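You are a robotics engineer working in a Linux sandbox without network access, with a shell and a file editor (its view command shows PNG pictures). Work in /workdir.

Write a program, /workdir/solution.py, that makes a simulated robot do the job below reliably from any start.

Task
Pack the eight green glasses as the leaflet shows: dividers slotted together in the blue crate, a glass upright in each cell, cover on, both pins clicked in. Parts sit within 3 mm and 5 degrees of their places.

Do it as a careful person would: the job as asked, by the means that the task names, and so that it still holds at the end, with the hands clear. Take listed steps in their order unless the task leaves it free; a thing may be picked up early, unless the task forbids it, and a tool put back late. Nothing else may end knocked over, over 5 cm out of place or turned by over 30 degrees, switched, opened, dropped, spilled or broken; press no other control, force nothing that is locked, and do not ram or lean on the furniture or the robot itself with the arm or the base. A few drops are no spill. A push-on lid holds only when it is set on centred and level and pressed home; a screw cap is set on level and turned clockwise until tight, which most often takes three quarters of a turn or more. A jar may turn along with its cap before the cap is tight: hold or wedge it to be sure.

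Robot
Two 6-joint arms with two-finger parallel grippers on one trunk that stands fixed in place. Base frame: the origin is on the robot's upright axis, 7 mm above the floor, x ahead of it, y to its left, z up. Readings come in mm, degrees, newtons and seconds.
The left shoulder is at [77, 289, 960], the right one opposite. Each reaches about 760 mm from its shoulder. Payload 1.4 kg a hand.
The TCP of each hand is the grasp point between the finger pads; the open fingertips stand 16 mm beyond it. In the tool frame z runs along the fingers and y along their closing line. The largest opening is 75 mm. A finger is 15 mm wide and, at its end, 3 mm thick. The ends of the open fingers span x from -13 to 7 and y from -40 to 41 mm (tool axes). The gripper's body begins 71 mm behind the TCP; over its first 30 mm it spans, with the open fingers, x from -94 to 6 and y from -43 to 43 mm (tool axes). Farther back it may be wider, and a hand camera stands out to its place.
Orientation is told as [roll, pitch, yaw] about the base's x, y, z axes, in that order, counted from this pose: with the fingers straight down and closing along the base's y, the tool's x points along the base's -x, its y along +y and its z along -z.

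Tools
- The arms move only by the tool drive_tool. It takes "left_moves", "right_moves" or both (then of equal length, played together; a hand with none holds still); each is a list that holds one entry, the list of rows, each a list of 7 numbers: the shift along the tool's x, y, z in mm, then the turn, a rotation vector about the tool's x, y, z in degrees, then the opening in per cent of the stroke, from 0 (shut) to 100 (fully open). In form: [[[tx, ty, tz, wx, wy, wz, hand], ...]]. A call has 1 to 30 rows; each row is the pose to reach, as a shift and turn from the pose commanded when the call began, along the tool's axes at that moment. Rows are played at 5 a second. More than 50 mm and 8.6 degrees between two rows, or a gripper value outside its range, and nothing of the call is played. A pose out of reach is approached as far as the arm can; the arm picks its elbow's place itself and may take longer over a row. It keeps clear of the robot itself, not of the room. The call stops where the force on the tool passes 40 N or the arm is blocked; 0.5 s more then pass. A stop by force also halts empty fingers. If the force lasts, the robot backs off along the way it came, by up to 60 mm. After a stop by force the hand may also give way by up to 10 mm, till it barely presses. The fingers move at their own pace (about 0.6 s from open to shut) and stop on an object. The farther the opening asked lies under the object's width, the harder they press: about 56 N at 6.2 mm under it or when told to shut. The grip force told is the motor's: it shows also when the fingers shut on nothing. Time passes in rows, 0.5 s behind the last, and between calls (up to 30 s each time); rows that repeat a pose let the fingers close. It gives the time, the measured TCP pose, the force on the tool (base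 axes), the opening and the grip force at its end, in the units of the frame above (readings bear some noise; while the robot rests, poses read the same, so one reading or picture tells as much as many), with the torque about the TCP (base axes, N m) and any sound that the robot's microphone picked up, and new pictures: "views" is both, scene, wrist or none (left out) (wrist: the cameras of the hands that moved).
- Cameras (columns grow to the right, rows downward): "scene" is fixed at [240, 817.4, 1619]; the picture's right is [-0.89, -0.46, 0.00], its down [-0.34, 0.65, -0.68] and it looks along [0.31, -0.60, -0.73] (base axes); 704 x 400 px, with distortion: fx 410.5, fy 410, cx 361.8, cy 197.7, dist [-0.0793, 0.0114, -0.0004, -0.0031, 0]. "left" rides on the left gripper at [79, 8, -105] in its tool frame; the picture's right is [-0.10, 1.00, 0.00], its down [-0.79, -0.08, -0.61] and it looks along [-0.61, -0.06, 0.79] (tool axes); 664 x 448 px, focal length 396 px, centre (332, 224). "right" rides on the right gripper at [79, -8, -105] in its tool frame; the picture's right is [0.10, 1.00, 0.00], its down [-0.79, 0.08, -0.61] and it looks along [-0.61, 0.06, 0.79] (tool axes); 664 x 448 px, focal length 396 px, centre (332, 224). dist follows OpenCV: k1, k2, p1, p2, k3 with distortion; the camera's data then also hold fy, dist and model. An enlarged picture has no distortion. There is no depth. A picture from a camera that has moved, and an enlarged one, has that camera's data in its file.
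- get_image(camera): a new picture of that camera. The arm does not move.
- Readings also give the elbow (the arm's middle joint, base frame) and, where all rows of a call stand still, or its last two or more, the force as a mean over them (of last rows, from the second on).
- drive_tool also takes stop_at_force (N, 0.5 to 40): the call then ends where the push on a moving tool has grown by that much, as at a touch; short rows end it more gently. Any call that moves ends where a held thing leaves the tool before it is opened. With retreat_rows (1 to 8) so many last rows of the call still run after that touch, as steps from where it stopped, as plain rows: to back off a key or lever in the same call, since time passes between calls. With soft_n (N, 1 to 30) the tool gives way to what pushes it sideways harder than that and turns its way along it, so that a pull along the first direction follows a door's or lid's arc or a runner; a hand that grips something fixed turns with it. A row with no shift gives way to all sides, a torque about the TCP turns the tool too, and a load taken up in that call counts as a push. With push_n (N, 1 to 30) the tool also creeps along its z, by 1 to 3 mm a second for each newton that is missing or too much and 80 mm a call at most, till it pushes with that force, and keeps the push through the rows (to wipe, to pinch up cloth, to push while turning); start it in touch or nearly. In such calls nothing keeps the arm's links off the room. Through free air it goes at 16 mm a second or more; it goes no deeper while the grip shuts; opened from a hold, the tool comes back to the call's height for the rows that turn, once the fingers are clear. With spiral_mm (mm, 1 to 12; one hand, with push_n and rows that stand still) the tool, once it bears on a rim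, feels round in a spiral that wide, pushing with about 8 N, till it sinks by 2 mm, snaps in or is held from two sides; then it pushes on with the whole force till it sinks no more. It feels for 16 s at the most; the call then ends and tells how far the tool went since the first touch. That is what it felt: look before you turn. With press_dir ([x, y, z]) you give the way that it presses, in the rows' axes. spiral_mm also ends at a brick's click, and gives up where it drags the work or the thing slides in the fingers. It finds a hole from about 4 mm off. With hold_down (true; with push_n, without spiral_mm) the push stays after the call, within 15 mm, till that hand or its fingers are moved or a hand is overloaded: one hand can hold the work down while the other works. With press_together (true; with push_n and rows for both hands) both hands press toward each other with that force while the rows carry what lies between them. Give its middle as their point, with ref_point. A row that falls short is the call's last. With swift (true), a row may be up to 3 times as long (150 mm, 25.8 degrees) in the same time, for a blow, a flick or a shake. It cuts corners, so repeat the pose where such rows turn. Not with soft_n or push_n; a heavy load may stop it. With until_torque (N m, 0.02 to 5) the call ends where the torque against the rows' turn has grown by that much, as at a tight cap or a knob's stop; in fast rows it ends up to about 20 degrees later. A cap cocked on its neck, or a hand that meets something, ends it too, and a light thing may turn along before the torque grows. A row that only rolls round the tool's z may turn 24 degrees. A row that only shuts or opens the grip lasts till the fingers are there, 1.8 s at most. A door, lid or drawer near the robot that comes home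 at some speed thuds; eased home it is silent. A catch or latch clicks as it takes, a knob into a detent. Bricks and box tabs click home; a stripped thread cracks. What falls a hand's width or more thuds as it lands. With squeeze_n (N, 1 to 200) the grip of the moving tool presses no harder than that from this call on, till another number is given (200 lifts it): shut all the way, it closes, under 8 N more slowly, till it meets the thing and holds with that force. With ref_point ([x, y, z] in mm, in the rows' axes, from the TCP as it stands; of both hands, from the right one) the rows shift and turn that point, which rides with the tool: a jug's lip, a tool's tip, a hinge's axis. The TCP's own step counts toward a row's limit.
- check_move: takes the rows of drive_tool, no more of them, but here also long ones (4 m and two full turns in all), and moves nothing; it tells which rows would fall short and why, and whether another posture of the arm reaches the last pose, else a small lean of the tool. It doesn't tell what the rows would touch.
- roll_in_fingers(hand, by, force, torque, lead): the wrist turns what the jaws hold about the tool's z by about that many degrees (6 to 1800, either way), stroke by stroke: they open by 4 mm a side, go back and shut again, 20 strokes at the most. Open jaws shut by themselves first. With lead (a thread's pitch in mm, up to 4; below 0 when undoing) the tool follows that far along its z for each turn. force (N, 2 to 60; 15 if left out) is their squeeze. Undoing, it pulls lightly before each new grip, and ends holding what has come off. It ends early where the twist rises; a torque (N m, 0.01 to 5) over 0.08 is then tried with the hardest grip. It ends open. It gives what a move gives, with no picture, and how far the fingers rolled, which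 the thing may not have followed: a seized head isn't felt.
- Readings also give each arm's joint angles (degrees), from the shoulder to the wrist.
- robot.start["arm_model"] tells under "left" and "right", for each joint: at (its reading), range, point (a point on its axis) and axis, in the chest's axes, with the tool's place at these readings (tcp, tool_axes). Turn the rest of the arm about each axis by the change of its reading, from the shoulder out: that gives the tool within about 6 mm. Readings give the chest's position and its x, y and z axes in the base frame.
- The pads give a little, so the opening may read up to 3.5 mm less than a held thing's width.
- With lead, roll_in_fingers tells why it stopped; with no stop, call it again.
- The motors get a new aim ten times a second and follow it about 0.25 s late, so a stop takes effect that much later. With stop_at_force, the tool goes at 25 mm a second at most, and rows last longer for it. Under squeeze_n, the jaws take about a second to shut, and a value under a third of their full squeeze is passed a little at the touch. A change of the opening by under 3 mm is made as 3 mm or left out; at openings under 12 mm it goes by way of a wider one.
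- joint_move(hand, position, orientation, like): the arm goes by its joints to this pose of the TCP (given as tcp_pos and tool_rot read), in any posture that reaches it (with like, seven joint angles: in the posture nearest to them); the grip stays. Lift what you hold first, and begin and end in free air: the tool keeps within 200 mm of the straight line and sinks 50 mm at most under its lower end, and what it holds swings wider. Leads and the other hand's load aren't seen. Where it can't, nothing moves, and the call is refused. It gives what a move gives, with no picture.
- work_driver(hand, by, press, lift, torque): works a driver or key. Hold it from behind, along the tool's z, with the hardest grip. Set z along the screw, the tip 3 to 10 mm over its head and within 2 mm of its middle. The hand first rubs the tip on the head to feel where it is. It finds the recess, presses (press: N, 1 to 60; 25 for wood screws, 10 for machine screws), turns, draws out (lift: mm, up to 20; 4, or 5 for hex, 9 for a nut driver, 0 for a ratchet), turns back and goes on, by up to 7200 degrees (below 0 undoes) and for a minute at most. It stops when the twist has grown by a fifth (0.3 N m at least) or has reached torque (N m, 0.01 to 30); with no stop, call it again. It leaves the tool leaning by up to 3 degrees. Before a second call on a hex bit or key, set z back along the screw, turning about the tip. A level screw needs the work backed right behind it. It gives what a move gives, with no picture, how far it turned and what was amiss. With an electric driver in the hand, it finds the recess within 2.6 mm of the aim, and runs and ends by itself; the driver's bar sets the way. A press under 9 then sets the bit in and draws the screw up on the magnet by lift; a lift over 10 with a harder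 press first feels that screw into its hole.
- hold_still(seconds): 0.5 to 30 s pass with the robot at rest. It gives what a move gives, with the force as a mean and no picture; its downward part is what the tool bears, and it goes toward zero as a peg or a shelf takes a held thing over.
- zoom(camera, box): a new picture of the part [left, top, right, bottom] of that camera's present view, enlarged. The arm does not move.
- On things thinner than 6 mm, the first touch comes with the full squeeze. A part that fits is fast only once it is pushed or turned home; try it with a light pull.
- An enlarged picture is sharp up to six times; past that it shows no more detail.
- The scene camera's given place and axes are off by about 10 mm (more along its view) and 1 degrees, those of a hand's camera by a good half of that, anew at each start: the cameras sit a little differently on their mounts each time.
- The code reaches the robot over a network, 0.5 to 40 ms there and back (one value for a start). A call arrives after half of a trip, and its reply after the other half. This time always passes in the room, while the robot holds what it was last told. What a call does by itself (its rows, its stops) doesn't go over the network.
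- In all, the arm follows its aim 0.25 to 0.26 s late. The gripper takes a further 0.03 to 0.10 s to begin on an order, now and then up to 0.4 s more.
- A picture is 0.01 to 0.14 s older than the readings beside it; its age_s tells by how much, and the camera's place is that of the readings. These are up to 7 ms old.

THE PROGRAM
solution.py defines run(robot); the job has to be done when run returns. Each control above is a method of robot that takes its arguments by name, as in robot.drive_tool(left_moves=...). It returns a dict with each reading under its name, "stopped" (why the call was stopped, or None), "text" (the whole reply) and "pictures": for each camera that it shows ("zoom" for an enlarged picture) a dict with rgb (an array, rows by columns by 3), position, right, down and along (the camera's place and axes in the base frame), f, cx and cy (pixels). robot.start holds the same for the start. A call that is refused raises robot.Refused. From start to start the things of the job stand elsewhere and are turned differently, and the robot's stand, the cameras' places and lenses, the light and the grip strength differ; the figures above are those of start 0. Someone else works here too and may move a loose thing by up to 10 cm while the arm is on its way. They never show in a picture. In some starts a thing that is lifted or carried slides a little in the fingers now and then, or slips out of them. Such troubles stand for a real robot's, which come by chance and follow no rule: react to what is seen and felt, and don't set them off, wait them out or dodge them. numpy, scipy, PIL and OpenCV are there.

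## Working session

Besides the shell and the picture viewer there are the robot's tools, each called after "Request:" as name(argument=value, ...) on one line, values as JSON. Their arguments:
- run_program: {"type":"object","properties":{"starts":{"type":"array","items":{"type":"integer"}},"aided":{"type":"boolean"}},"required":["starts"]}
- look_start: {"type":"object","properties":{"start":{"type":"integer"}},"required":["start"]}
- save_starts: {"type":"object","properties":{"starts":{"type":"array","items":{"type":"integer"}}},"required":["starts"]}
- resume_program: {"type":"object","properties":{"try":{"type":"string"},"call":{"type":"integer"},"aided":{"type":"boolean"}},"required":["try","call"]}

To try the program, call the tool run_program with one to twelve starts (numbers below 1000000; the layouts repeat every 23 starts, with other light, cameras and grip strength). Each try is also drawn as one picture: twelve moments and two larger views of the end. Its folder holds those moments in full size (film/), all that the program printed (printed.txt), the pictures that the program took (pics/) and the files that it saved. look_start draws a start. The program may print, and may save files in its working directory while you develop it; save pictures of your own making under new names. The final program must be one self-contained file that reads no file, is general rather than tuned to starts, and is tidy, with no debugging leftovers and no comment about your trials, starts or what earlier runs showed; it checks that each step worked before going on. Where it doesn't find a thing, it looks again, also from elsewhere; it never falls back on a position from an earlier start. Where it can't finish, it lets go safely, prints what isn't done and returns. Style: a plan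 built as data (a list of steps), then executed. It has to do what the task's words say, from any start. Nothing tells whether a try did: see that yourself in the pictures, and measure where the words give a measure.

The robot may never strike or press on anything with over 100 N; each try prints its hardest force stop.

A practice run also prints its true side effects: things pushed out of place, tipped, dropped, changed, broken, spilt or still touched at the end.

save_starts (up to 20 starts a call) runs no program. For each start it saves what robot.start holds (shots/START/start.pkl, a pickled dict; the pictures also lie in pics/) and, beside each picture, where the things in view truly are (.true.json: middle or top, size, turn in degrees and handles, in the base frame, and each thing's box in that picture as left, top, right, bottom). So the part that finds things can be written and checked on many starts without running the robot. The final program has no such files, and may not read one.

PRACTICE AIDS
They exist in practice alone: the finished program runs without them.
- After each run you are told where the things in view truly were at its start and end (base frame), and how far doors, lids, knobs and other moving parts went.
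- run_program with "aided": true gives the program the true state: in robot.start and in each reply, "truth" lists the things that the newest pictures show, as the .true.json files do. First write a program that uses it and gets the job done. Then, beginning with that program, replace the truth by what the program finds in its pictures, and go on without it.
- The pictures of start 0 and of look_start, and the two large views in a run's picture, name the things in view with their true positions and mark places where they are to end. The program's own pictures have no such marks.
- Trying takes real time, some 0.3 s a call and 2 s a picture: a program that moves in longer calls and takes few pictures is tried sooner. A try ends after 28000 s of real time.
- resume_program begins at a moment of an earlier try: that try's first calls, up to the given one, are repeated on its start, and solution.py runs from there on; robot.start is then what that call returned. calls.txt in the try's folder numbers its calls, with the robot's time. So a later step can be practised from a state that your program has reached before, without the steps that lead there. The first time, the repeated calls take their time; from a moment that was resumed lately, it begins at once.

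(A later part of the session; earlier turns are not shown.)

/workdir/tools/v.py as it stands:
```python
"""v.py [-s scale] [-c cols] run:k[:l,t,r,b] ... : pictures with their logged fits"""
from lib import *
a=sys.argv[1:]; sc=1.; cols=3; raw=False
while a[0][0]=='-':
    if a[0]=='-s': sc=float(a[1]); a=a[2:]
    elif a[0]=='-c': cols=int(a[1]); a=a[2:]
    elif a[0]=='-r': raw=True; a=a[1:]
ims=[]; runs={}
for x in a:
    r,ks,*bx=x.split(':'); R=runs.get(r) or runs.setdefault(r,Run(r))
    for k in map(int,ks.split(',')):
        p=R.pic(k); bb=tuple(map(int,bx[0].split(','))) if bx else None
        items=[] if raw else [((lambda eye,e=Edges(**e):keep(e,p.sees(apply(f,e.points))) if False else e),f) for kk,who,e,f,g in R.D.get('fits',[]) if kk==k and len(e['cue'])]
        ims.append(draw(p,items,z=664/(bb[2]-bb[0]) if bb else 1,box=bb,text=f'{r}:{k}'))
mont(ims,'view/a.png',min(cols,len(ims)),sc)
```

Request:
run_program(starts=[100,101,102,103,104,105,106,107,108,109,110,111], aided=true)

```text
start 100: the program ran to its end; ended at 1433 s after 1033 calls; force stops 0; side effects: dessert glass broken; picture: runs/049_start100/film.png
truly, at the start (base frame, mm): blue glass crate middle [398.0, 163.0, 772.0], turned 7.0 degrees; long divider middle [318.0, 538.0, 777.0], turned 11.0 degrees; short divider middle [383.0, 594.0, 777.0], turned 11.0 degrees; short divider middle [236.0, 565.0, 777.0], turned 11.0 degrees; short divider middle [302.0, 621.0, 777.0], turned 11.0 degrees; green dessert glass middle [554.0, -34.0, 790.0], turned -75.0 degrees; green dessert glass middle [574.0, -111.0, 790.0], turned -75.0 degrees; green dessert glass middle [563.0, -222.0, 790.0], turned 131.0 degrees; green dessert glass middle [476.0, -54.0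, 790.0], turned -75.0 degrees; green dessert glass middle [497.0, -131.0, 790.0], turned -75.0 degrees; green dessert glass middle [427.0, -146.0, 790.0], turned -39.0 degrees; green dessert glass middle [399.0, -74.0, 790.0], turned -75.0 degrees; green dessert glass middle [333.0, -150.0, 787.0], turned -106.0 degrees; clear crate cover middle [337.0, 444.0, 789.0], turned 11.0 degrees; red locking pin middle [496.0, -237.0, 766.0], turned -58.0 degrees; red locking pin middle [323.0, -80.0, 764.0], turned -140.0 degrees
truly, at the end (base frame, mm): blue glass crate middle [374.0, 163.0, 772.0], turned -90.0 degrees; long divider middle [374.0, 163.0, 773.0], turned -90.0 degrees; short divider middle [374.0, 227.0, 773.0], turned 0.0 degrees; green dessert glass middle [344.0, 195.0, 786.0], turned -67.0 degrees; green dessert glass middle [404.0, 195.0, 786.0], turned -79.0 degrees; green dessert glass middle [403.0, 67.0, 786.0], turned -55.0 degrees; green dessert glass middle [343.0, 67.0, 786.0], turned -18.0 degrees; green dessert glass middle [404.0, 259.0, 786.0], turned 10.0 degrees; green dessert glass middle [14023.0, -9591.0, -60017.0], turned 8.0 degrees; clear crate cover middle [337.0, 444.0, 789.0], turned 11.0 degrees; red locking pin middle [496.0, -237.0, 766.0], turned -58.0 degrees; red locking pin middle [322.0, -82.0, 764.0], turned -124.0 degrees; divider board middle [324.0, 509.0, 759.0], turned -79.0 degrees

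start 101: the program ran to its end; ended at 983 s after 717 calls; force stops 0; side effects: none; picture: runs/049_start101/film.png
truly, at the start (base frame, mm): blue glass crate middle [417.0, -93.0, 767.0], turned -143.0 degrees; long divider middle [504.0, 255.0, 772.0], turned -14.0 degrees; short divider middle [587.0, 278.0, 772.0], turned -14.0 degrees; short divider middle [441.0, 314.0, 772.0], turned -14.0 degrees; short divider middle [524.0, 337.0, 772.0], turned -14.0 degrees; green dessert glass middle [480.0, -365.0, 785.0], turned -106.0 degrees; green dessert glass middle [458.0, -442.0, 785.0], turned -106.0 degrees; green dessert glass middle [436.0, -519.0, 785.0], turned -106.0 degrees; green dessert glass middle [352.0, -334.0, 785.0], turned -34.0 degrees; green dessert glass middle [381.0, -420.0, 785.0], turned -106.0 degrees; green dessert glass middle [376.0, -490.0, 785.0], turned -103.0 degrees; green dessert glass middle [234.0, -397.0, 785.0], turned 160.0 degrees; green dessert glass middle [298.0, -444.0, 785.0], turned -179.0 degrees; clear crate cover middle [481.0, 162.0, 785.0], turned -14.0 degrees; red locking pin middle [155.0, -497.0, 754.0], turned -154.0 degrees; red locking pin middle [285.0, -320.0, 762.0], turned 0.0 degrees
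truly, at the end (base frame, mm): blue glass crate middle [390.0, -83.0, 767.0], turned -102.0 degrees; long divider middle [390.0, -83.0, 768.0], turned -102.0 degrees; short divider middle [376.0, -146.0, 768.0], turned -12.0 degrees; short divider middle [403.0, -20.0, 768.0], turned -12.0 degrees; short divider middle [390.0, -83.0, 768.0], turned -12.0 degrees; green dessert glass middle [438.0, 4.0, 781.0], turned -63.0 degrees; green dessert glass middle [382.0, 17.0, 781.0], turned -66.0 degrees; green dessert glass middle [412.0, -120.0, 781.0], turned -48.0 degrees; green dessert glass middle [354.0, -108.0, 781.0], turned -8.0 degrees; green dessert glass middle [426.0, -58.0, 781.0], turned -61.0 degrees; green dessert glass middle [366.0, -45.0, 781.0], turned -36.0 degrees; green dessert glass middle [340.0, -171.0, 781.0], turned -178.0 degrees; green dessert glass middle [399.0, -183.0, 781.0], turned 163.0 degrees; clear crate cover middle [389.0, -82.0, 813.0], turned -102.0 degrees; red locking pin middle [358.0, -232.0, 790.0], turned -156.0 degrees; red locking pin middle [421.0, 66.0, 790.0], turned 50.0 degrees

start 102: the program ran to its end; ended at 987 s after 765 calls; force stops 0; side effects: none; picture: runs/049_start102/film.png
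truly, at the start (base frame, mm): blue glass crate middle [426.0, 0.0, 756.0], turned 93.0 degrees; long divider middle [392.0, 373.0, 761.0], turned 5.0 degrees; short divider middle [463.0, 422.0, 761.0], turned 5.0 degrees; short divider middle [313.0, 408.0, 761.0], turned 5.0 degrees; short divider middle [384.0, 457.0, 761.0], turned 5.0 degrees; green dessert glass middle [598.0, -220.0, 774.0], turned -45.0 degrees; green dessert glass middle [584.0, -299.0, 774.0], turned -82.0 degrees; green dessert glass middle [603.0, -384.0, 774.0], turned 93.0 degrees; green dessert glass middle [494.0, -230.0, 774.0], turned -82.0 degrees; green dessert glass middle [504.0, -309.0, 774.0], turned -82.0 degrees; green dessert glass middle [527.0, -410.0, 774.0], turned 51.0 degrees; green dessert glass middle [425.0, -287.0, 774.0], turned 10.0 degrees; green dessert glass middle [341.0, -315.0, 772.0], turned -136.0 degrees; clear crate cover middle [401.0, 277.0, 774.0], turned 5.0 degrees; red locking pin middle [456.0, -397.0, 763.0], turned -82.0 degrees; divider board middle [395.0, 343.0, 743.0], turned -85.0 degrees
truly, at the end (base frame, mm): blue glass crate middle [426.0, 1.0, 756.0], turned 93.0 degrees; long divider middle [426.0, 1.0, 757.0], turned -87.0 degrees; short divider middle [429.0, -63.0, 757.0], turned 3.0 degrees; short divider middle [422.0, 65.0, 757.0], turned 2.0 degrees; short divider middle [426.0, 0.0, 757.0], turned 2.0 degrees; green dessert glass middle [451.0, 98.0, 770.0], turned -15.0 degrees; green dessert glass middle [391.0, 94.0, 770.0], turned -40.0 degrees; green dessert glass middle [455.0, 35.0, 770.0], turned 141.0 degrees; green dessert glass middle [401.0, -96.0, 770.0], turned -45.0 degrees; green dessert glass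 middle [394.0, 30.0, 770.0], turned -37.0 degrees; green dessert glass middle [457.0, -30.0, 770.0], turned 109.0 degrees; green dessert glass middle [398.0, -33.0, 770.0], turned 49.0 degrees; green dessert glass middle [461.0, -94.0, 770.0], turned 176.0 degrees; clear crate cover middle [425.0, 1.0, 802.0], turned -87.0 degrees; red locking pin middle [419.0, 153.0, 778.0], turned -173.0 degrees; divider board middle [395.0, 343.0, 743.0], turned -85.0 degrees

start 103: the program ran to its end; ended at 1108 s after 813 calls; force stops 0; side effects: none; picture: runs/049_start103/film.png
truly, at the start (base frame, mm): blue glass crate middle [513.0, 107.0, 769.0], turned 171.0 degrees; long divider middle [441.0, 444.0, 774.0], turned 16.0 degrees; short divider middle [501.0, 505.0, 774.0], turned 16.0 degrees; short divider middle [357.0, 463.0, 774.0], turned 16.0 degrees; short divider middle [418.0, 524.0, 774.0], turned 16.0 degrees; green dessert glass middle [597.0, -62.0, 779.0], turned -62.0 degrees; green dessert glass middle [683.0, -255.0, 787.0], turned -80.0 degrees; green dessert glass middle [727.0, -116.0, 784.0], turned -147.0 degrees; green dessert glass middle [594.0, -143.0, 787.0], turned -78.0 degrees; green dessert glass middle [611.0, -221.0, 787.0], turned -78.0 degrees; green dessert glass middle [457.0, -275.0, 785.0], turned 90.0 degrees; green dessert glass middle [456.0, -166.0, 787.0], turned 14.0 degrees; green dessert glass middle [532.0, -238.0, 787.0], turned -78.0 degrees; clear crate cover middle [468.0, 352.0, 786.0], turned 16.0 degrees; red locking pin middle [514.0, -143.0, 764.0], turned -23.0 degrees; red locking pin middle [469.0, -363.0, 756.0], turned -146.0 degrees
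truly, at the end (base frame, mm): blue glass crate middle [440.0, 61.0, 769.0], turned 101.0 degrees; long divider middle [439.0, 61.0, 770.0], turned -79.0 degrees; short divider middle [428.0, 124.0, 770.0], turned 11.0 degrees; short divider middle [452.0, -2.0, 770.0], turned 11.0 degrees; short divider middle [439.0, 61.0, 770.0], turned 11.0 degrees; green dessert glass middle [391.0, 150.0, 783.0], turned -19.0 degrees; green dessert glass middle [464.0, 98.0, 783.0], turned -60.0 degrees; green dessert glass middle [451.0, 160.0, 783.0], turned -121.0 degrees; green dessert glass middle [405.0, 87.0, 783.0], turned -43.0 degrees; green dessert glass middle [475.0, 35.0, 783.0], turned -34.0 degrees; green dessert glass middle [487.0, -28.0, 783.0], turned 130.0 degrees; green dessert glass middle [429.0, -39.0, 783.0], turned 43.0 degrees; green dessert glass middle [416.0, 23.0, 783.0], turned -32.0 degrees; clear crate cover middle [440.0, 62.0, 814.0], turned -79.0 degrees; red locking pin middle [468.0, -89.0, 792.0], turned -89.0 degrees; red locking pin middle [410.0, 211.0, 792.0], turned 166.0 degrees

start 104: the program ran to its end; ended at 664 s after 420 calls; force stops 0; side effects: none; picture: runs/049_start104/film.png
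truly, at the start (base frame, mm): blue glass crate middle [491.0, 45.0, 768.0], turned -96.0 degrees; long divider middle [516.0, 406.0, 773.0], turned -5.0 degrees; short divider middle [595.0, 441.0, 773.0], turned -5.0 degrees; short divider middle [445.0, 455.0, 773.0], turned -5.0 degrees; short divider middle [524.0, 490.0, 773.0], turned -5.0 degrees; green dessert glass middle [529.0, -191.0, 786.0], turned -40.0 degrees; green dessert glass middle [501.0, -287.0, 786.0], turned -97.0 degrees; green dessert glass middle [512.0, -366.0, 786.0], turned 43.0 degrees; green dessert glass middle [431.0, -197.0, 786.0], turned -97.0 degrees; green dessert glass middle [422.0, -277.0, 786.0], turned -97.0 degrees; green dessert glass middle [412.0, -356.0, 786.0], turned -97.0 degrees; green dessert glass middle [322.0, -149.0, 786.0], turned 35.0 degrees; green dessert glass middle [323.0, -286.0, 786.0], turned -62.0 degrees; clear crate cover middle [507.0, 311.0, 785.0], turned -5.0 degrees; red locking pin middle [352.0, -349.0, 775.0], turned -97.0 degrees; red locking pin middle [264.0, -354.0, 762.0], turned -115.0 degrees
truly, at the end (base frame, mm): blue glass crate middle [606.0, 487.0, 793.0], turned -99.0 degrees; long divider middle [606.0, 488.0, 794.0], turned -99.0 degrees; short divider middle [595.0, 484.0, 818.0], turned 9.0 degrees; short divider middle [615.0, 550.0, 782.0], turned -9.0 degrees; short divider middle [606.0, 488.0, 794.0], turned -9.0 degrees; green dessert glass middle [529.0, -191.0, 786.0], turned -40.0 degrees; green dessert glass middle [501.0, -287.0, 786.0], turned -97.0 degrees; green dessert glass middle [512.0, -366.0, 786.0], turned 43.0 degrees; green dessert glass middle [431.0, -197.0, 786.0], turned -97.0 degrees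; green dessert glass middle [422.0, -277.0, 786.0], turned -97.0 degrees; green dessert glass middle [412.0, -356.0, 786.0], turned -97.0 degrees; green dessert glass middle [322.0, -149.0, 786.0], turned 35.0 degrees; clear crate cover middle [508.0, 310.0, 785.0], turned -5.0 degrees; glass board middle [407.0, -275.0, 757.0], turned -97.0 degrees

start 105: the program ran to its end; ended at 1029 s after 755 calls; force stops 0; side effects: none; picture: runs/049_start105/film.png
truly, at the start (base frame, mm): blue glass crate middle [484.0, 236.0, 753.0], turned 149.0 degrees; long divider middle [420.0, 583.0, 758.0], turned 15.0 degrees; short divider middle [482.0, 643.0, 758.0], turned 15.0 degrees; short divider middle [336.0, 605.0, 758.0], turned 15.0 degrees; short divider middle [398.0, 665.0, 758.0], turned 15.0 degrees; green dessert glass middle [596.0, 2.0, 771.0], turned -79.0 degrees; green dessert glass middle [632.0, -68.0, 771.0], turned 55.0 degrees; green dessert glass middle [627.0, -155.0, 771.0], turned -79.0 degrees; green dessert glass middle [526.0, 10.0, 771.0], turned 27.0 degrees; green dessert glass middle [551.0, -87.0, 771.0], turned 21.0 degrees; green dessert glass middle [549.0, -171.0, 771.0], turned -79.0 degrees; green dessert glass middle [410.0, 1.0, 771.0], turned 38.0 degrees; green dessert glass middle [433.0, -93.0, 771.0], turned -170.0 degrees; clear crate cover middle [444.0, 490.0, 771.0], turned 15.0 degrees; red locking pin middle [395.0, -195.0, 742.0], turned 130.0 degrees; red locking pin middle [431.0, -194.0, 760.0], turned -79.0 degrees
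truly, at the end (base frame, mm): blue glass crate middle [389.0, 211.0, 753.0], turned 102.0 degrees; long divider middle [389.0, 211.0, 754.0], turned -78.0 degrees; short divider middle [403.0, 148.0, 754.0], turned 12.0 degrees; short divider middle [376.0, 273.0, 754.0], turned 12.0 degrees; green dessert glass middle [354.0, 235.0, 767.0], turned -46.0 degrees; green dessert glass middle [439.0, 123.0, 767.0], turned -40.0 degrees; green dessert glass middle [412.0, 248.0, 767.0], turned 37.0 degrees; green dessert glass middle [367.0, 173.0, 767.0], turned 53.0 degrees; green dessert glass middle [380.0, 110.0, 767.0], turned -38.0 degrees; green dessert glass middle [340.0, 298.0, 767.0], turned 131.0 degrees; green dessert glass middle [398.0, 310.0, 767.0], turned -147.0 degrees; clear crate cover middle [389.0, 210.0, 799.0], turned -78.0 degrees; red locking pin middle [422.0, 62.0, 776.0], turned -57.0 degrees; red locking pin middle [357.0, 360.0, 775.0], turned -45.0 degrees; divider board middle [427.0, 554.0, 740.0], turned -75.0 degrees

start 106: the program ran to its end; ended at 1194 s after 887 calls; force stops 0; side effects: none; picture: runs/049_start106/film.png
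truly, at the start (base frame, mm): blue glass crate middle [424.0, 175.0, 762.0], turned 117.0 degrees; long divider middle [403.0, 535.0, 767.0], turned 12.0 degrees; short divider middle [467.0, 592.0, 767.0], turned 12.0 degrees; short divider middle [321.0, 561.0, 767.0], turned 12.0 degrees; short divider middle [385.0, 617.0, 767.0], turned 12.0 degrees; green dessert glass middle [614.0, -34.0, 780.0], turned -77.0 degrees; green dessert glass middle [632.0, -112.0, 780.0], turned -77.0 degrees; green dessert glass middle [650.0, -190.0, 780.0], turned -77.0 degrees; green dessert glass middle [536.0, -52.0, 780.0], turned -77.0 degrees; green dessert glass middle [554.0, -130.0, 780.0], turned -77.0 degrees; green dessert glass middle [572.0, -208.0, 780.0], turned -77.0 degrees; green dessert glass middle [458.0, -71.0, 780.0], turned -77.0 degrees; green dessert glass middle [386.0, -127.0, 778.0], turned -156.0 degrees; clear crate cover middle [423.0, 441.0, 780.0], turned 12.0 degrees; red locking pin middle [526.0, -246.0, 757.0], turned -71.0 degrees; red locking pin middle [481.0, -139.0, 757.0], turned 156.0 degrees
truly, at the end (base frame, mm): blue glass crate middle [425.0, 175.0, 762.0], turned 117.0 degrees; long divider middle [425.0, 174.0, 763.0], turned -63.0 degrees; short divider middle [454.0, 118.0, 763.0], turned 27.0 degrees; short divider middle [395.0, 231.0, 763.0], turned 27.0 degrees; short divider middle [424.0, 174.0, 763.0], turned 27.0 degrees; green dessert glass middle [465.0, 159.0, 776.0], turned -64.0 degrees; green dessert glass middle [494.0, 102.0, 776.0], turned -36.0 degrees; green dessert glass middle [381.0, 190.0, 776.0], turned -50.0 degrees; green dessert glass middle [437.0, 217.0, 776.0], turned -56.0 degrees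; green dessert glass middle [442.0, 76.0, 776.0], turned -30.0 degrees; green dessert glass middle [413.0, 132.0, 776.0], turned -31.0 degrees; green dessert glass middle [407.0, 274.0, 776.0], turned -48.0 degrees; green dessert glass middle [354.0, 246.0, 776.0], turned -127.0 degrees; clear crate cover middle [424.0, 175.0, 808.0], turned -63.0 degrees; red locking pin middle [494.0, 39.0, 785.0], turned -100.0 degrees; red locking pin middle [355.0, 310.0, 784.0], turned 71.0 degrees

start 107: the program ran to its end; ended at 1165 s after 827 calls; force stops 0; side effects: none; picture: runs/049_start107/film.png
truly, at the start (base frame, mm): blue glass crate middle [538.0, -241.0, 755.0], turned 144.0 degrees; long divider middle [614.0, 148.0, 760.0], turned -13.0 degrees; short divider middle [696.0, 172.0, 760.0], turned -13.0 degrees; short divider middle [550.0, 206.0, 760.0], turned -13.0 degrees; short divider middle [633.0, 230.0, 760.0], turned -13.0 degrees; green dessert glass middle [586.0, -461.0, 773.0], turned -103.0 degrees; green dessert glass middle [568.0, -539.0, 773.0], turned -103.0 degrees; green dessert glass middle [409.0, -368.0, 770.0], turned -98.0 degrees; green dessert glass middle [515.0, -431.0, 773.0], turned -157.0 degrees; green dessert glass middle [490.0, -520.0, 773.0], turned -103.0 degrees; green dessert glass middle [472.0, -598.0, 773.0], turned -103.0 degrees; green dessert glass middle [316.0, -545.0, 770.0], turned -78.0 degrees; green dessert glass middle [412.0, -502.0, 773.0], turned -103.0 degrees; clear crate cover middle [592.0, 54.0, 772.0], turned -13.0 degrees; red locking pin middle [560.0, -598.0, 749.0], turned -12.0 degrees; red locking pin middle [310.0, -481.0, 741.0], turned 16.0 degrees
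truly, at the end (base frame, mm): blue glass crate middle [443.0, -162.0, 755.0], turned -102.0 degrees; long divider middle [442.0, -162.0, 756.0], turned -102.0 degrees; short divider middle [443.0, -162.0, 756.0], turned -12.0 degrees; short divider middle [430.0, -225.0, 756.0], turned -12.0 degrees; short divider middle [456.0, -99.0, 756.0], turned -12.0 degrees; green dessert glass middle [492.0, -75.0, 769.0], turned -54.0 degrees; green dessert glass middle [480.0, -137.0, 769.0], turned -46.0 degrees; green dessert glass middle [433.0, -62.0, 769.0], turned -139.0 degrees; green dessert glass middle [420.0, -125.0, 769.0], turned -107.0 degrees; green dessert glass middle [453.0, -262.0, 769.0], turned -134.0 degrees; green dessert glass middle [466.0, -200.0, 769.0], turned -41.0 degrees; green dessert glass middle [395.0, -251.0, 769.0], turned -119.0 degrees; green dessert glass middle [407.0, -188.0, 769.0], turned -40.0 degrees; clear crate cover middle [442.0, -162.0, 800.0], turned -102.0 degrees; red locking pin middle [411.0, -311.0, 777.0], turned -90.0 degrees; red locking pin middle [473.0, -13.0, 778.0], turned 51.0 degrees

start 108: the program ran to its end; ended at 1049 s after 787 calls; force stops 0; side effects: none; picture: runs/049_start108/film.png
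truly, at the start (base frame, mm): blue glass crate middle [422.0, 202.0, 760.0], turned -33.0 degrees; long divider middle [364.0, 566.0, 765.0], turned 17.0 degrees; short divider middle [423.0, 629.0, 765.0], turned 17.0 degrees; short divider middle [280.0, 584.0, 765.0], turned 17.0 degrees; short divider middle [339.0, 647.0, 765.0], turned 17.0 degrees; green dessert glass middle [595.0, -14.0, 778.0], turned -82.0 degrees; green dessert glass middle [606.0, -93.0, 778.0], turned -82.0 degrees; green dessert glass middle [639.0, -161.0, 778.0], turned -95.0 degrees; green dessert glass middle [516.0, -26.0, 778.0], turned -82.0 degrees; green dessert glass middle [527.0, -105.0, 778.0], turned -82.0 degrees; green dessert glass middle [375.0, -65.0, 778.0], turned 0.0 degrees; green dessert glass middle [437.0, -37.0, 778.0], turned -82.0 degrees; green dessert glass middle [402.0, -169.0, 778.0], turned 7.0 degrees; clear crate cover middle [393.0, 475.0, 777.0], turned 17.0 degrees; red locking pin middle [480.0, -193.0, 767.0], turned -82.0 degrees; red locking pin middle [577.0, -181.0, 755.0], turned -75.0 degrees
truly, at the end (base frame, mm): blue glass crate middle [364.0, 174.0, 760.0], turned -70.0 degrees; long divider middle [364.0, 174.0, 761.0], turned -70.0 degrees; short divider middle [365.0, 174.0, 761.0], turned 20.0 degrees; short divider middle [386.0, 114.0, 761.0], turned 20.0 degrees; short divider middle [343.0, 234.0, 761.0], turned 20.0 degrees; green dessert glass middle [403.0, 155.0, 774.0], turned -55.0 degrees; green dessert glass middle [324.0, 193.0, 774.0], turned -48.0 degrees; green dessert glass middle [303.0, 255.0, 774.0], turned -39.0 degrees; green dessert glass middle [425.0, 95.0, 774.0], turned -53.0 degrees; green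 dessert glass middle [346.0, 133.0, 774.0], turned -80.0 degrees; green dessert glass middle [360.0, 274.0, 774.0], turned 6.0 degrees; green dessert glass middle [380.0, 214.0, 774.0], turned -63.0 degrees; green dessert glass middle [368.0, 74.0, 774.0], turned 48.0 degrees; clear crate cover middle [364.0, 174.0, 805.0], turned -70.0 degrees; red locking pin middle [312.0, 317.0, 782.0], turned -127.0 degrees; red locking pin middle [415.0, 30.0, 783.0], turned -78.0 degrees

start 109: the program ran to its end; ended at 1087 s after 815 calls; force stops 0; side effects: none; picture: runs/049_start109/film.png
truly, at the start (base frame, mm): blue glass crate middle [482.0, -47.0, 771.0], turned 129.0 degrees; long divider middle [494.0, 349.0, 776.0], turned 0.0 degrees; short divider middle [569.0, 390.0, 776.0], turned 0.0 degrees; short divider middle [419.0, 391.0, 776.0], turned 0.0 degrees; short divider middle [494.0, 433.0, 776.0], turned 0.0 degrees; green dessert glass middle [620.0, -284.0, 789.0], turned -72.0 degrees; green dessert glass middle [626.0, -352.0, 789.0], turned -83.0 degrees; green dessert glass middle [652.0, -429.0, 789.0], turned -116.0 degrees; green dessert glass middle [537.0, -282.0, 789.0], turned -83.0 degrees; green dessert glass middle [546.0, -362.0, 789.0], turned -83.0 degrees; green dessert glass middle [556.0, -441.0, 789.0], turned -83.0 degrees; green dessert glass middle [419.0, -301.0, 789.0], turned 89.0 degrees; green dessert glass middle [467.0, -371.0, 789.0], turned -83.0 degrees; clear crate cover middle [493.0, 253.0, 788.0], turned 0.0 degrees; red locking pin middle [501.0, -424.0, 765.0], turned 135.0 degrees; red locking pin middle [402.0, -416.0, 765.0], turned 169.0 degrees
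truly, at the end (base frame, mm): blue glass crate middle [425.0, -25.0, 771.0], turned 89.0 degrees; long divider middle [425.0, -25.0, 772.0], turned -91.0 degrees; short divider middle [425.0, 39.0, 772.0], turned -1.0 degrees; green dessert glass middle [455.0, 6.0, 785.0], turned -40.0 degrees; green dessert glass middle [396.0, 72.0, 785.0], turned -19.0 degrees; green dessert glass middle [456.0, 72.0, 785.0], turned -60.0 degrees; green dessert glass middle [454.0, -57.0, 785.0], turned -32.0 degrees; clear crate cover middle [424.0, -25.0, 816.0], turned -91.0 degrees; red locking pin middle [426.0, 128.0, 793.0], turned 79.0 degrees

start 110: the program ran to its end; ended at 1204 s after 864 calls; force stops 0; side effects: none; picture: runs/049_start110/film.png
truly, at the start (base frame, mm): blue glass crate middle [463.0, 153.0, 757.0], turned -1.0 degrees; long divider middle [381.0, 513.0, 762.0], turned 15.0 degrees; short divider middle [442.0, 573.0, 762.0], turned 15.0 degrees; short divider middle [297.0, 534.0, 762.0], turned 15.0 degrees; short divider middle [359.0, 594.0, 762.0], turned 15.0 degrees; green dessert glass middle [624.0, 0.0, 771.0], turned 0.0 degrees; green dessert glass middle [631.0, -138.0, 775.0], turned -78.0 degrees; green dessert glass middle [705.0, -216.0, 772.0], turned 47.0 degrees; green dessert glass middle [524.0, -61.0, 775.0], turned 179.0 degrees; green dessert glass middle [560.0, -139.0, 775.0], turned 123.0 degrees; green dessert glass middle [593.0, -244.0, 775.0], turned 31.0 degrees; green dessert glass middle [390.0, -53.0, 772.0], turned -154.0 degrees; green dessert glass middle [475.0, -172.0, 775.0], turned -78.0 degrees; clear crate cover middle [405.0, 420.0, 775.0], turned 15.0 degrees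; red locking pin middle [426.0, -116.0, 752.0], turned 119.0 degrees; red locking pin middle [434.0, -222.0, 752.0], turned -67.0 degrees
truly, at the end (base frame, mm): blue glass crate middle [443.0, 146.0, 757.0], turned -65.0 degrees; long divider middle [442.0, 147.0, 758.0], turned -66.0 degrees; short divider middle [469.0, 88.0, 758.0], turned 24.0 degrees; short divider middle [442.0, 147.0, 758.0], turned 24.0 degrees; green dessert glass middle [484.0, 130.0, 771.0], turned 31.0 degrees; green dessert glass middle [509.0, 71.0, 771.0], turned -28.0 degrees; green dessert glass middle [402.0, 163.0, 771.0], turned 151.0 degrees; green dessert glass middle [456.0, 189.0, 771.0], turned -154.0 degrees; green dessert glass middle [428.0, 105.0, 771.0], turned 169.0 degrees; green dessert glass middle [377.0, 222.0, 771.0], turned 64.0 degrees; green dessert glass middle [430.0, 247.0, 771.0], turned -10.0 degrees; green dessert glass middle [455.0, 46.0, 771.0], turned -26.0 degrees; clear crate cover middle [442.0, 147.0, 803.0], turned -65.0 degrees; red locking pin middle [506.0, 8.0, 780.0], turned -65.0 degrees; red locking pin middle [379.0, 285.0, 779.0], turned 123.0 degrees; divider board middle [388.0, 484.0, 744.0], turned -75.0 degrees

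start 111: the program ran to its end; ended at 969 s after 722 calls; force stops 0; side effects: none; picture: runs/049_start111/film.png
truly, at the start (base frame, mm): blue glass crate middle [427.0, 33.0, 763.0], turned -177.0 degrees; long divider middle [444.0, 381.0, 768.0], turned 6.0 degrees; short divider middle [514.0, 431.0, 768.0], turned 6.0 degrees; short divider middle [365.0, 415.0, 768.0], turned 6.0 degrees; short divider middle [435.0, 465.0, 768.0], turned 6.0 degrees; green dessert glass middle [575.0, -231.0, 781.0], turned -167.0 degrees; green dessert glass middle [557.0, -156.0, 773.0], turned 12.0 degrees; green dessert glass middle [575.0, -399.0, 781.0], turned 107.0 degrees; green dessert glass middle [478.0, -223.0, 781.0], turned 128.0 degrees; green dessert glass middle [478.0, -316.0, 781.0], turned -87.0 degrees; green dessert glass middle [482.0, -396.0, 781.0], turned -87.0 degrees; green dessert glass middle [332.0, -185.0, 777.0], turned 61.0 degrees; green dessert glass middle [360.0, -312.0, 781.0], turned -81.0 degrees; clear crate cover middle [454.0, 286.0, 780.0], turned 6.0 degrees; red locking pin middle [331.0, -258.0, 758.0], turned -132.0 degrees; red locking pin middle [264.0, -402.0, 750.0], turned -164.0 degrees
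truly, at the end (base frame, mm): blue glass crate middle [419.0, 25.0, 763.0], turned 94.0 degrees; long divider middle [419.0, 24.0, 764.0], turned -86.0 degrees; short divider middle [414.0, 88.0, 764.0], turned 4.0 degrees; green dessert glass middle [382.0, 119.0, 777.0], turned -130.0 degrees; green dessert glass middle [386.0, 54.0, 777.0], turned 39.0 degrees; green dessert glass middle [445.0, 57.0, 777.0], turned 156.0 degrees; green dessert glass middle [455.0, -69.0, 777.0], turned 159.0 degrees; green dessert glass middle [451.0, -5.0, 777.0], turned -37.0 degrees; green dessert glass middle [391.0, -9.0, 777.0], turned -28.0 degrees; green dessert glass middle [442.0, 123.0, 777.0], turned 103.0 degrees; green dessert glass middle [396.0, -73.0, 777.0], turned -116.0 degrees; clear crate cover middle [418.0, 25.0, 808.0], turned -86.0 degrees; red locking pin middle [408.0, 177.0, 786.0], turned 160.0 degrees; red locking pin middle [429.0, -128.0, 785.0], turned -60.0 degrees; divider board middle [447.0, 351.0, 750.0], turned -84.0 degrees
```

```bash
cd /workdir && python3 tools/s.py 049 | cut -c1-400; python3 tools/fin.py 049
```

```text
100: @ Lcr0>@ Llo5.@ Lsh5. Lsh5. Lsh5.@ Rgl15. Lgl15. Rgl15. Rgl20. Lgl13 <c392p125 stopped in row 8 (left hand): the held thing left the tool; the commanded pose i> <c392p125 the left arm was stopped: stopped in row 8 (left hand): the held thing left the > Lgl25. Rgl26.................... Rgl31.... <c1025p333 the left hand finds no place to look from> <c1027p333 the left hand finds no place to lo
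101: @ Rcr0>@ Llo5.@ Lsh5. Lsh10. Lsh20.@ Rgl0. Rgl0. Rgl10. Rgl5. Rgl0. Rgl10. Rgl10. Rgl5.@ Lco15.@ Rpi18> Lpi43!!. push!!!*! Rpi37> Rpi31!!. push!*!@ [983s p215 cpu 46] 
102:  Llo5.@ Lsh5. Lsh10. Lsh10.@ Rgl10. Rgl15. Rgl10. Rgl15. Rgl10. Rgl16. Rgl20. Rgl25. Rgl25.@ Lco10.@ Rpi50> Lpi31!!. push!!!!*! Rpi32!!. push!!!!*!@ [986s p219 cpu 39] 
103: @ Lcr0>@ Llo5.@ Lsh5. Lsh5. Lsh5.@ Rgl15. Rgl15. Rgl38. Rgl25. Rgl25. Rgl35. Lgl20. Rgl40. Rgl61> Rgl35.@ Lco5.@ Rpi32!!. push!!!!!!!! push!!!!!*! Rpi2> Lpi43!!. push!!!!*!@ [1108s p234 cpu 65] 
104:  Llo5..G.@ Lsh5. Lsh10. Lsh15.@G <c269p90 left hand out of reach the arm can't take that pose from this posture; short by >@@@G <c355p123 the fingers missed the short divider> Lsh10 <c398p139 the short divider is not where it was> Lsh10 <c402p140 the short divider is not where it was> Lsh40 Lsh10 Lsh40 Lsh10 <c418p144 Not done: slot the short dividers onto it; stand a glass in each cell; put 
105: @ Lcr0>@ Llo5.@ Lsh5. Lsh5. Lsh10.@ Lgl10. Rgl20. Lgl25. Rgl25. Lgl25. Rgl30. Rgl35.. Rgl35. Lgl0.@ Lco5.@ Rpi42!!. push!!!*! Lpi50!!. push!!*!@ [1029s p218 cpu 52] 
106:  Llo5.@ Lsh5. Lsh5. Lsh10.@ Lgl10. Lgl25. Rgl25. Rgl30. Lgl35. Rgl40. Rgl40... Lgl20. Lgl20. Lgl20. Rgl40..@ Lco5.@ Rpi2> Rpi32!!. push!!!!!! push!!!!!!! push!!!!!!!*! Rpi2> Lpi32!!. push!*!@ [1194s p251 cpu 50] 
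107: @ Rcr10>@ Llo35.@@ Rcr0>@ Lsh35.@ Rcr0>@ Lsh20. Lsh35.@ Rgl10. Rgl8. Rgl15. Rgl10. Rgl6. Rgl15 <c473p145 stopped in row 8 (right hand): the held thing left the tool; the commanded pose > <c473p145 the right arm was stopped: stopped in row 8 (right hand): the held thing left th> Rgl15. Rgl25. Rgl25.@ Lco45..@ Rpi32!!. push!!!!*! Rpi2> Lpi32!!. push!!!!! push!!!!! push!!!!*!@ [1165s p236 cpu 60
108: @ Lcr0>@ Llo5.@ Lsh5. Lsh5. Lsh10.@ Rgl15. Lgl15. Lgl20. Rgl20 <c351p112 stopped in row 6 (right hand): the held thing left the tool; the commanded pose > <c351p112 the right arm was stopped: stopped in row 6 (right hand): the held thing left th> Rgl21. Rgl20. Rgl30. Rgl35.. Rgl35 <c554p163 the glass is not where it was> Rgl25.@ Lco5.@ Lpi50!!. push!!*! Rpi26!!. push!!!!!!!! push!!!!*!@ [1048
109: @ Rcr0>@ Llo5.@ Lsh5. Lsh5. Lsh15.@ Rgl5. Rgl15. Rgl15. Rgl15 <c363p116 stopped in row 5 (right hand): the held thing left the tool; the commanded pose > <c363p116 the right arm was stopped: stopped in row 5 (right hand): the held thing left th> Rgl15. Rgl20. Rgl25. Rgl30. Lgl20. Rgl35.@ Lco10.@ Rpi28> Rpi32!!. push!*! Rpi2> Lpi42!!. push!!!!*!@ [1087s p239 cpu 55] 
110: @ Lcr0>@ Llo5.@ Lsh1. Lsh5..G. Lsh5.@ Lgl10. Rgl20. Rgl25. Lgl30. Rgl30. Lgl5. Rgl35. Lgl43. Rgl48> Lgl0.@ Lco5.@ Rpi31!!. push!!!! push!!!!!*! Rpi2> Lpi32!!. push!!!!*!@ [1204s p245 cpu 63] 
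111: @ Lcr0>@ Llo5.@ Lsh5. Lsh5. Lsh5.@ Rgl5. Rgl10. Rgl15. Rgl15. Rgl20. Lgl24. Rgl20. Rgl20.@ Lco5.@ Rpi2> Lpi31!!.* Rpi38!!. push!!!*!@ [969s p209 cpu 52] 
049_start100 lo 0.0/0/0 | sh 0.0/0/0 | gl(7!) 1.0/0/0 | co(0!)  | pi(0!) 
049_start101 lo 0.0/0/0 | sh 0.8/0/0 | gl 1.5/0/0 | co 1.4/0/0 | pi 0.7/1/1 0.3/0/1
049_start102 lo 0.0/0/0 | sh 1.0/0/0 | gl 1.4/0/0 | co 1.0/0/0 | pi 1.0/0/0 2.1/0/3
049_start103 lo 1.0/0/0 | sh 1.0/0/0 | gl 1.3/0/0 | co 1.0/0/0 | pi 1.2/1/1 1.0/0/3
049_start104 lo 1.0/8/11 | sh 1.0/19/11 | gl(0!)  | co(0!)  | pi(0!) 
049_start105 lo 0.0/0/0 | sh 0.8/0/0 | gl 1.5/0/0 | co 1.0/0/0 | pi 1.3/1/1 0.3/0/1
049_start106 lo 1.0/0/0 | sh 1.4/0/0 | gl 2.7/0/0 | co 1.0/0/0 | pi 0.3/1/1 1.1/0/0
049_start107 lo 1.0/0/0 | sh 0.5/0/0 | gl 1.9/0/0 | co 1.0/0/0 | pi 0.3/0/0 1.7/1/2
049_start108 lo 0.0/0/0 | sh 1.0/0/0 | gl 1.3/0/0 | co 0.0/0/0 | pi 0.2/0/0 1.4/0/2
049_start109 lo 0.0/0/0 | sh 1.1/0/0 | gl 2.6/0/0 | co 1.0/0/0 | pi 0.5/0/1 1.8/0/3
049_start110 lo 1.4/0/0 | sh 1.4/0/0 | gl 2.4/0/0 | co 1.4/0/0 | pi 1.4/1/1 1.0/0/1
049_start111 lo 1.0/0/0 | sh 1.0/0/0 | gl 2.6/0/0 | co 1.0/0/0 | pi 0.4/1/0 1.2/0/2
```

```bash
cd /workdir && grep -n "TAKE\|REGRIP\|offer\|LOCATE" runs/049_start104/out.txt | head -20 | cut -c1-150; n=$(grep -n "TAKE left short" runs/049_start104/out.txt | sed -n 3p | cut -d: -f1); sed -n "$n,+42p" runs/049_start104/out.txt | cut -c1-170
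```

```text
7:[90 168s p39] TAKE left long divider [507.6 413.5 776.1] tilt 0 lean 5 cost 0.9 grip 22
22:[109 192s p45] offer -> False (0, 0, 0) 25.9
32:[121 204s p48] offer -> False (0, 0, 0) 23.9
33:[122 206s p48] REGRIP
47:[147 236s p54] offer -> True [0. 0. 0.] 3.3
51:[152 244s p55] LOCATE_CRATE left
58:[156 250s p57] TAKE left short divider [436.7 462.  776. ] tilt 0 lean 5 cost 1.0 grip 7
73:[177 275s p63] offer -> True (0, 0, 0) -1.1
81:[184 287s p65] TAKE left short divider [515.3 497.2 776.4] tilt 1 lean 10 cost 1.1 grip 8
99:[209 316s p72] offer -> True (0, 0, 0) 1.0
107:[216 327s p74] TAKE left short divider [586.2 449.5 775.8] tilt 0 lean 15 cost 1.3 grip 9
122:[235 351s p80] offer -> False (0, 0, 0) 26.8
126:[238 354s p81] LOCATE_CRATE left
128:[258 398s p90] REGRIP
136:[284 438s p93] LOCATE_CRATE left
141:[306 481s p103] LOCATE_CRATE left
146:[328 524s p113] LOCATE_CRATE left
148:[348 561s p122] REGRIP
161:[396 628s p138] TAKE left short divider [490.9 113.9 770.2] tilt 0 lean 10 cost 1.1 grip 8
168:[400 636s p139] TAKE left short divider [490.9 113.9 770.2] tilt 0 lean 10 cost 2.6 grip 8
[216 327s p74] TAKE left short divider [586.2 449.5 775.8] tilt 0 lean 15 cost 1.3 grip 9
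[218 331s p75]   fit see_thing 0.78 82 [-0.6  1.3  0.1  0.   0.  -0.2]
[222 336s p76]   fit see_thing 0.82 107 [ 0.6 -0.2 -0.   0.   0.  -0. ]
[223 337s p76] take -> width 2.4 lag [ 0.1  0.3  0.5 -0.5  0.2  0.1]
[225 339s p77]   fit see_held 0.89 33 [ 1.6  0.1  0.5  0.1  1.  -0.3]
[225 339s p77] see_held -> width 2.0 true-est [-0.1  3.8 -5.3] yaw 0.8 tilt 7/1.1
[227 344s p78]   fit see_held 0.89 33 [-0.1 -0.  -0.1 -0.1  0.  -0.1]
[227 344s p78] see_held -> width 2.0 true-est [ 0.1 -1.9 -5.2] yaw -0.2 tilt 5/0.4
[227 344s p78]   fit see_crate 1.00 363 [-0.5  0.2 -0.2  0.2  0.1 -0.1]
[231 347s p79]   fit see_held 0.89 33 [ 0.1 -0.  -0.1  0.   0.1  0.1]
[231 347s p79] see_held -> width 2.0 true-est [-0.2 -1.4 -4.6] yaw 0.1 tilt 5/0.1
[231 347s p79]   fit see_crate 1.00 330 [ 0.2 -0.4 -0.1 -0.1 -0.   0. ]
[233 348s p80]   fit see_held 0.89 33 [ 0.  -0.  -0.1 -0.   0.1  0. ]
[233 348s p80] see_held -> width 2.0 true-est [ 0.2 -2.8 -4.2] yaw 0.2 tilt 5/0.1
[233 348s p80]   fit see_crate 1.00 327 [ 0.1  0.4 -0.2  0.  -0.  -0. ]
[235 351s p80] offer -> False (0, 0, 0) 26.8
[238 354s p81]   fit see_held 1.00 27 [-7.6 -0.1  0.1 -0.   0.3 -0.5]
[238 354s p81] see_held -> width 2.0 true-est [  0.2 -32.1  -8.7] yaw -1.8 tilt 8/3.0
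[238 354s p81]   fit see_crate 0.21 68 [10.9  1.6 -0.6  0.4 -0.7  0.5]
[238 354s p81] LOCATE_CRATE left
[240 356s p82]   fit see_crate 0.12 56 [-0.1 -3.8 -3.8 -0.4 -0.5  0.4]
[258 398s p90] REGRIP
[269 419s p90] TEXT drive_tool None left hand out of reach, approached as far as the arm can: row 1 (row 1: the arm can't take that pose from this posture; short by 0.0 m
[272 422s p91]   fit see_grip 0.23 22 [11.6  0.4  0.  -3.8  0.   0.5]
[282 434s p92]   fit see_held 0.26 10 [-0.6 -0.   3.9  0.2 -6.7 -0.2]
[282 434s p92] see_held -> width 1.5 true-est [-360.1   79.3  -53.8] yaw -1.6 tilt 12/1.4
[284 438s p93]   fit see_held 0.00 0 [0. 0. 0. 0. 0. 0.]
[284 438s p93] see_held -> width 1.5 true-est [ 32.2   0.  -41.5] yaw 0.0 tilt 12/0.9
[284 438s p93]   fit see_crate 0.03 13 [-2.9  2.1  1.8 -0.  -0.2 -0.7]
[284 438s p93] LOCATE_CRATE left
[286 441s p94]   fit see_crate 0.09 44 [ 2.6 -0.8  9.9 -0.1  0.4  0.3]
[306 481s p103]   fit see_held 0.00 0 [0. 0. 0. 0. 0. 0.]
[306 481s p103] see_held -> width 1.5 true-est [ 35.3  -3.  -35.2] yaw 0.7 tilt 12/0.2
[306 481s p103]   fit see_crate 0.05 20 [-1.6 -2.4  2.9  0.1  0.1  0.8]
[306 481s p103] LOCATE_CRATE left
[308 483s p104]   fit see_crate 0.11 51 [ 3.2 -1.5  8.3 -0.6  0.4 -0. ]
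[328 524s p113]   fit see_held 0.00 0 [0. 0. 0. 0. 0. 0.]
[328 524s p113] see_held -> width 1.5 true-est [ 35.6  -3.8 -37.3] yaw 0.9 tilt 12/0.4
[328 524s p113]   fit see_crate 0.03 14 [-2.  -0.9  1.7  0.2 -0.1  0.3]
[328 524s p113] LOCATE_CRATE left
[330 526s p114]   fit see_crate 0.09 44 [ 3.4  1.2  3.8 -0.3 -0.8 -0. ]
[348 561s p122] REGRIP
[355 576s p123]   fit see_grip 0.14 15 [ 0.9  0.1  0.  -1.6  0.   0.3]
```

```bash
cd /workdir && n=$(grep -n "lean 26" runs/049_start100/out.txt | head -1 | cut -d: -f1); sed -n "$n,+46p" runs/049_start100/out.txt | cut -c1-170
```

```text
[702 1031s p259] TAKE right glass [ 571.4 -118.4  794.1] tilt 1 lean 26 cost 1.5 grip 16
[704 1036s p260]   fit see_thing 0.95 60 [-2.5 -1.3 -1.  -0.3  0.4  0. ]
[709 1041s p261]   fit see_thing 0.77 60 [ 0.8  0.5 -0.6  0.5  0.4 -0. ]
[713 1043s p262]   fit see_thing 0.79 62 [ 0.6 -1.1  0.5 -0.4 -0.3  0. ]
[715 1047s p262] take -> width 47.8 lag [-0.1 -0.3  1.2 -1.1  0.1 -0. ]
[717 1049s p263]   fit see_held 0.81 46 [ 0.7 -0.1 -0.6  0.1 -0.9  0. ]
[717 1049s p263] see_held -> width 47.4 true-est [-0.5 -5.2 -1.5] yaw -6.2 tilt 2/2.1
[719 1052s p264]   fit see_held 0.77 43 [ 0.1  0.3 -0.1  0.5 -0.1 -0.3]
[719 1052s p264] see_held -> width 47.4 true-est [-0.7 -3.2  0.4] yaw -5.8 tilt 1/1.0
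[719 1052s p264]   fit see_crate 0.89 356 [ 1.4  1.3 -1.  -0.1 -0.3  0.1]
[725 1061s p264] offer -> False (0, 0, 0) 56.2
[728 1064s p265]   fit see_held 0.66 37 [ 0.2 -0.  -0.3 -0.1 -0.2  0. ]
[728 1064s p265] see_held -> width 47.4 true-est [-0.  -1.8 -0.9] yaw -5.9 tilt 2/2.3
[728 1064s p265]   fit see_crate 0.89 356 [ 0.4  0.6  0.3 -0.   0.1 -0.1]
[735 1073s p266]   fit see_held 0.79 44 [-0.   0.1  0.1  0.1  0.  -0. ]
[735 1073s p266] see_held -> width 47.4 true-est [ 1.4 -0.6 -0.3] yaw -5.9 tilt 1/1.0
[735 1073s p266]   fit see_crate 0.87 216 [-0.1 -0.2 -0.3  0.  -0.1  0.1]
[741 1078s p267]   fit see_held 0.77 43 [-0.  -0.  -0.1 -0.   0.   0. ]
[741 1078s p267] see_held -> width 47.4 true-est [ 1.1 -1.5 -1.1] yaw -6.1 tilt 1/1.4
[741 1078s p267]   fit see_crate 0.88 235 [-0.5  0.3  0.4  0.1  0.1  0. ]
[742 1080s p267] offer -> False (0, 0, 0) 37.6
[745 1083s p268]   fit see_held 0.70 39 [ 0.2  0.  -0.4  0.1 -0.  -0.1]
[745 1083s p268] see_held -> width 47.4 true-est [ 0.  -0.2 -0.1] yaw -5.8 tilt 2/2.3
[745 1083s p268]   fit see_crate 0.90 359 [ 0.5 -0.3 -0.5 -0.1  0.  -0.1]
[752 1093s p268] offer -> False [0. 0. 0.] 56.6
[755 1096s p269]   fit see_held 0.73 41 [-0.1 -0.   0.3 -0.1  0.   0.1]
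[755 1096s p269] see_held -> width 47.4 true-est [ 0.5 -1.  -0.9] yaw -6.0 tilt 1/1.0
[755 1096s p269]   fit see_crate 0.88 228 [-0.5  0.3  0.4  0.1  0.   0. ]
[762 1102s p270]   fit see_held 0.79 44 [ 0.1  0.  -0.1  0.  -0.1 -0. ]
[762 1102s p270] see_held -> width 47.4 true-est [ 0.5 -0.8 -0.3] yaw -6.1 tilt 1/1.3
[762 1102s p270]   fit see_crate 0.90 249 [-0.3 -0.5 -0.2 -0.  -0.   0.1]
[763 1104s p270] offer -> False [-2.5 -0.  -0. ] 38.5
[765 1106s p270] offer -> False [2.5 0.  0. ] 56.1
[768 1110s p271]   fit see_held 0.62 35 [ 0.   0.  -0.1  0.1  0.1 -0.1]
[768 1110s p271] see_held -> width 47.4 true-est [ 0.1 -0.9 -0.4] yaw -6.2 tilt 2/2.0
[768 1110s p271]   fit see_crate 0.89 357 [ 0.5 -0.2 -0.1 -0.1 -0.  -0. ]
[775 1119s p271] offer -> False [0 0 0] 57.6
[778 1122s p272]   fit see_held 0.73 41 [-0.1  0.   0.1 -0.1  0.   0. ]
[778 1122s p272] see_held -> width 47.3 true-est [ 0.1 -1.9 -1. ] yaw -5.9 tilt 1/1.2
[778 1122s p272]   fit see_crate 0.88 219 [ 0.5  0.8  0.2  0.  -0.  -0. ]
[783 1127s p273]   fit see_held 0.75 42 [ 0.  -0.1 -0.1 -0.1 -0.1  0. ]
[783 1127s p273] see_held -> width 47.3 true-est [ 0.5 -0.7 -1. ] yaw -5.9 tilt 1/1.1
[783 1127s p273]   fit see_crate 0.89 236 [-0.4  0.   0.1  0.1  0.  -0. ]
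[784 1128s p273] offer -> False [ 0 -2  0] 37.1
[786 1131s p273] offer -> False [0 2 0] 56.8
[789 1134s p274]   fit see_held 0.68 38 [ 0.2  0.  -0.1  0.  -0.2 -0. ]
[789 1134s p274] see_held -> width 47.3 true-est [ 0.3 -0.5 -1. ] yaw -5.8 tilt 2/2.1
```

```bash
cd /workdir && python3 tools/v.py 104:77,80,81,43,45,48 100:264,267,268; cp view/a.png view/b.png; n=$(grep -n "held thing left" runs/049_start100/out.txt | head -1 | cut -d: -f1); m=$(grep -n "lean 26" runs/049_start100/out.txt | head -1 | cut -d: -f1); sed -n "$((n-8)),${m}p" runs/049_start100/out.txt | cut -c1-170
```

```text
[376 557s p121] insert -> TRUE [array([0., 0., 0., 0.])]
[376 557s p121] CARRY glass 4 call 376 cpu 54
[379 568s p122] ROUTE call 379 cpu 55
[379 568s p122] TAKE left glass [ 326.3 -154.8  790.8] tilt 19 lean 13 cost 1.8 grip 15
[381 575s p123]   fit see_thing 0.85 66 [-2.1 -0.3 -1.1 -0.3  0.   0. ]
[386 580s p124]   fit see_thing 0.78 60 [ 0.  -0.5  0.1 -0.1 -0.5  0. ]
[389 581s p125]   fit see_thing 0.74 58 [-0.1  0.1  0.2 -0.3  0.   0. ]
[391 585s p125] take -> width 47.6 lag [-0.1 -0.2 -0.1 -0.   0.   0. ]
[392 588s p125] TEXT drive_tool stopped in row 8 (left hand): the held thing left the tool; the commanded pose is now the measured one heard: crash | stopped in row 8 (le
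the left arm was stopped: stopped in row 8 (left hand): the held thing left the tool; the commanded pose is now the measured one
[526 782s p186] CARRY glass 4 call 526 cpu 82
[528 788s p187] ROUTE call 528 cpu 83
[528 788s p187] TAKE left glass [471.  -60.3 792.8] tilt 0 lean 25 cost 1.5 grip 16
[530 794s p188]   fit see_thing 0.96 64 [-0.1 -0.9 -0.   0.1  0.1  0. ]
[534 797s p189]   fit see_thing 0.65 51 [ 0.6  0.8 -0.4  0.8 -0.3 -0. ]
[536 801s p189] take -> width 46.1 lag [-0.1  0.3  0.2 -0.2 -0.1 -0. ]
[538 804s p190]   fit see_held 0.79 44 [-1.2  0.2  0.3  0.9  0.1 -0.5]
[538 804s p190] see_held -> width 46.1 true-est [-0.8  0.  -0.5] yaw -39.4 tilt 2/2.3
[540 807s p191]   fit see_held 0.71 40 [ 0.  -0.2  0.1 -0.2  0.   0.2]
[540 807s p191] see_held -> width 46.1 true-est [-1.1  0.9 -0.5] yaw -39.0 tilt 1/0.4
[540 807s p191]   fit see_crate 0.94 384 [ 1.  -1.5  0.2 -0.3 -0.2  0. ]
[544 813s p192]   fit see_held 0.80 45 [-0.2  0.1 -0.2  0.2  0.2 -0.1]
[544 813s p192] see_held -> width 46.1 true-est [-0.4 -0.7 -0.7] yaw -39.0 tilt 0/0.2
[544 813s p192]   fit see_crate 0.91 275 [ 0.3 -0.3 -0.1  0.  -0.   0. ]
[548 815s p193]   fit see_held 0.84 47 [-0.2  0.   0.2  0.   0.3 -0. ]
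[548 815s p193] see_held -> width 46.1 true-est [-0.1 -1.  -1. ] yaw -39.0 tilt 0/0.1
[548 815s p193]   fit see_crate 0.90 275 [ 0.1 -0.1  0.  -0.   0.  -0. ]
[551 818s p194]   fit see_held 0.70 39 [ 0.   0.1 -0.2  0.1  0.4 -0.1]
[551 818s p194] see_held -> width 46.1 true-est [ 0.4 -0.3 -1. ] yaw -39.2 tilt 1/0.2
[551 818s p194]   fit see_crate 0.87 225 [-0.   0.2 -0.1 -0.1 -0.  -0. ]
[559 824s p195]   fit see_held 0.70 39 [-0.2  0.   0.1  0.1  0.2 -0. ]
[559 824s p195] see_held -> width 46.1 true-est [-0.2 -0.3 -1.1] yaw -39.0 tilt 1/0.5
[559 824s p195]   fit see_crate 0.86 214 [ 0.   0.1  0.4  0.  -0.  -0.1]
[563 826s p196]   fit see_held 0.70 39 [-0.   0.1 -0.   0.3  0.  -0.3]
[563 826s p196] see_held -> width 46.1 true-est [ 0.3 -0.6 -1.1] yaw -39.1 tilt 1/0.4
[563 826s p196]   fit see_crate 0.85 213 [-0.1 -0.1 -0.  -0.   0.   0. ]
[563 826s p196] offer -> True (0, 0, 0) 1.1
[568 833s p197]   fit see_crate 0.99 362 [-1.4 -1.4  0.6  0.2  0.3 -0.1]
[568 833s p197]   fit seat_seen 0.85 41 [ 0.  -0.1  0.  -0.  -0.  -0. ]
[568 833s p197] insert -> TRUE [array([0., 0., 0., 0.])]
[699 1022s p258] CARRY glass 3 call 699 cpu 112
[702 1031s p259] ROUTE call 702 cpu 112
[702 1031s p259] TAKE right glass [ 571.4 -118.4  794.1] tilt 1 lean 26 cost 1.5 grip 16
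```

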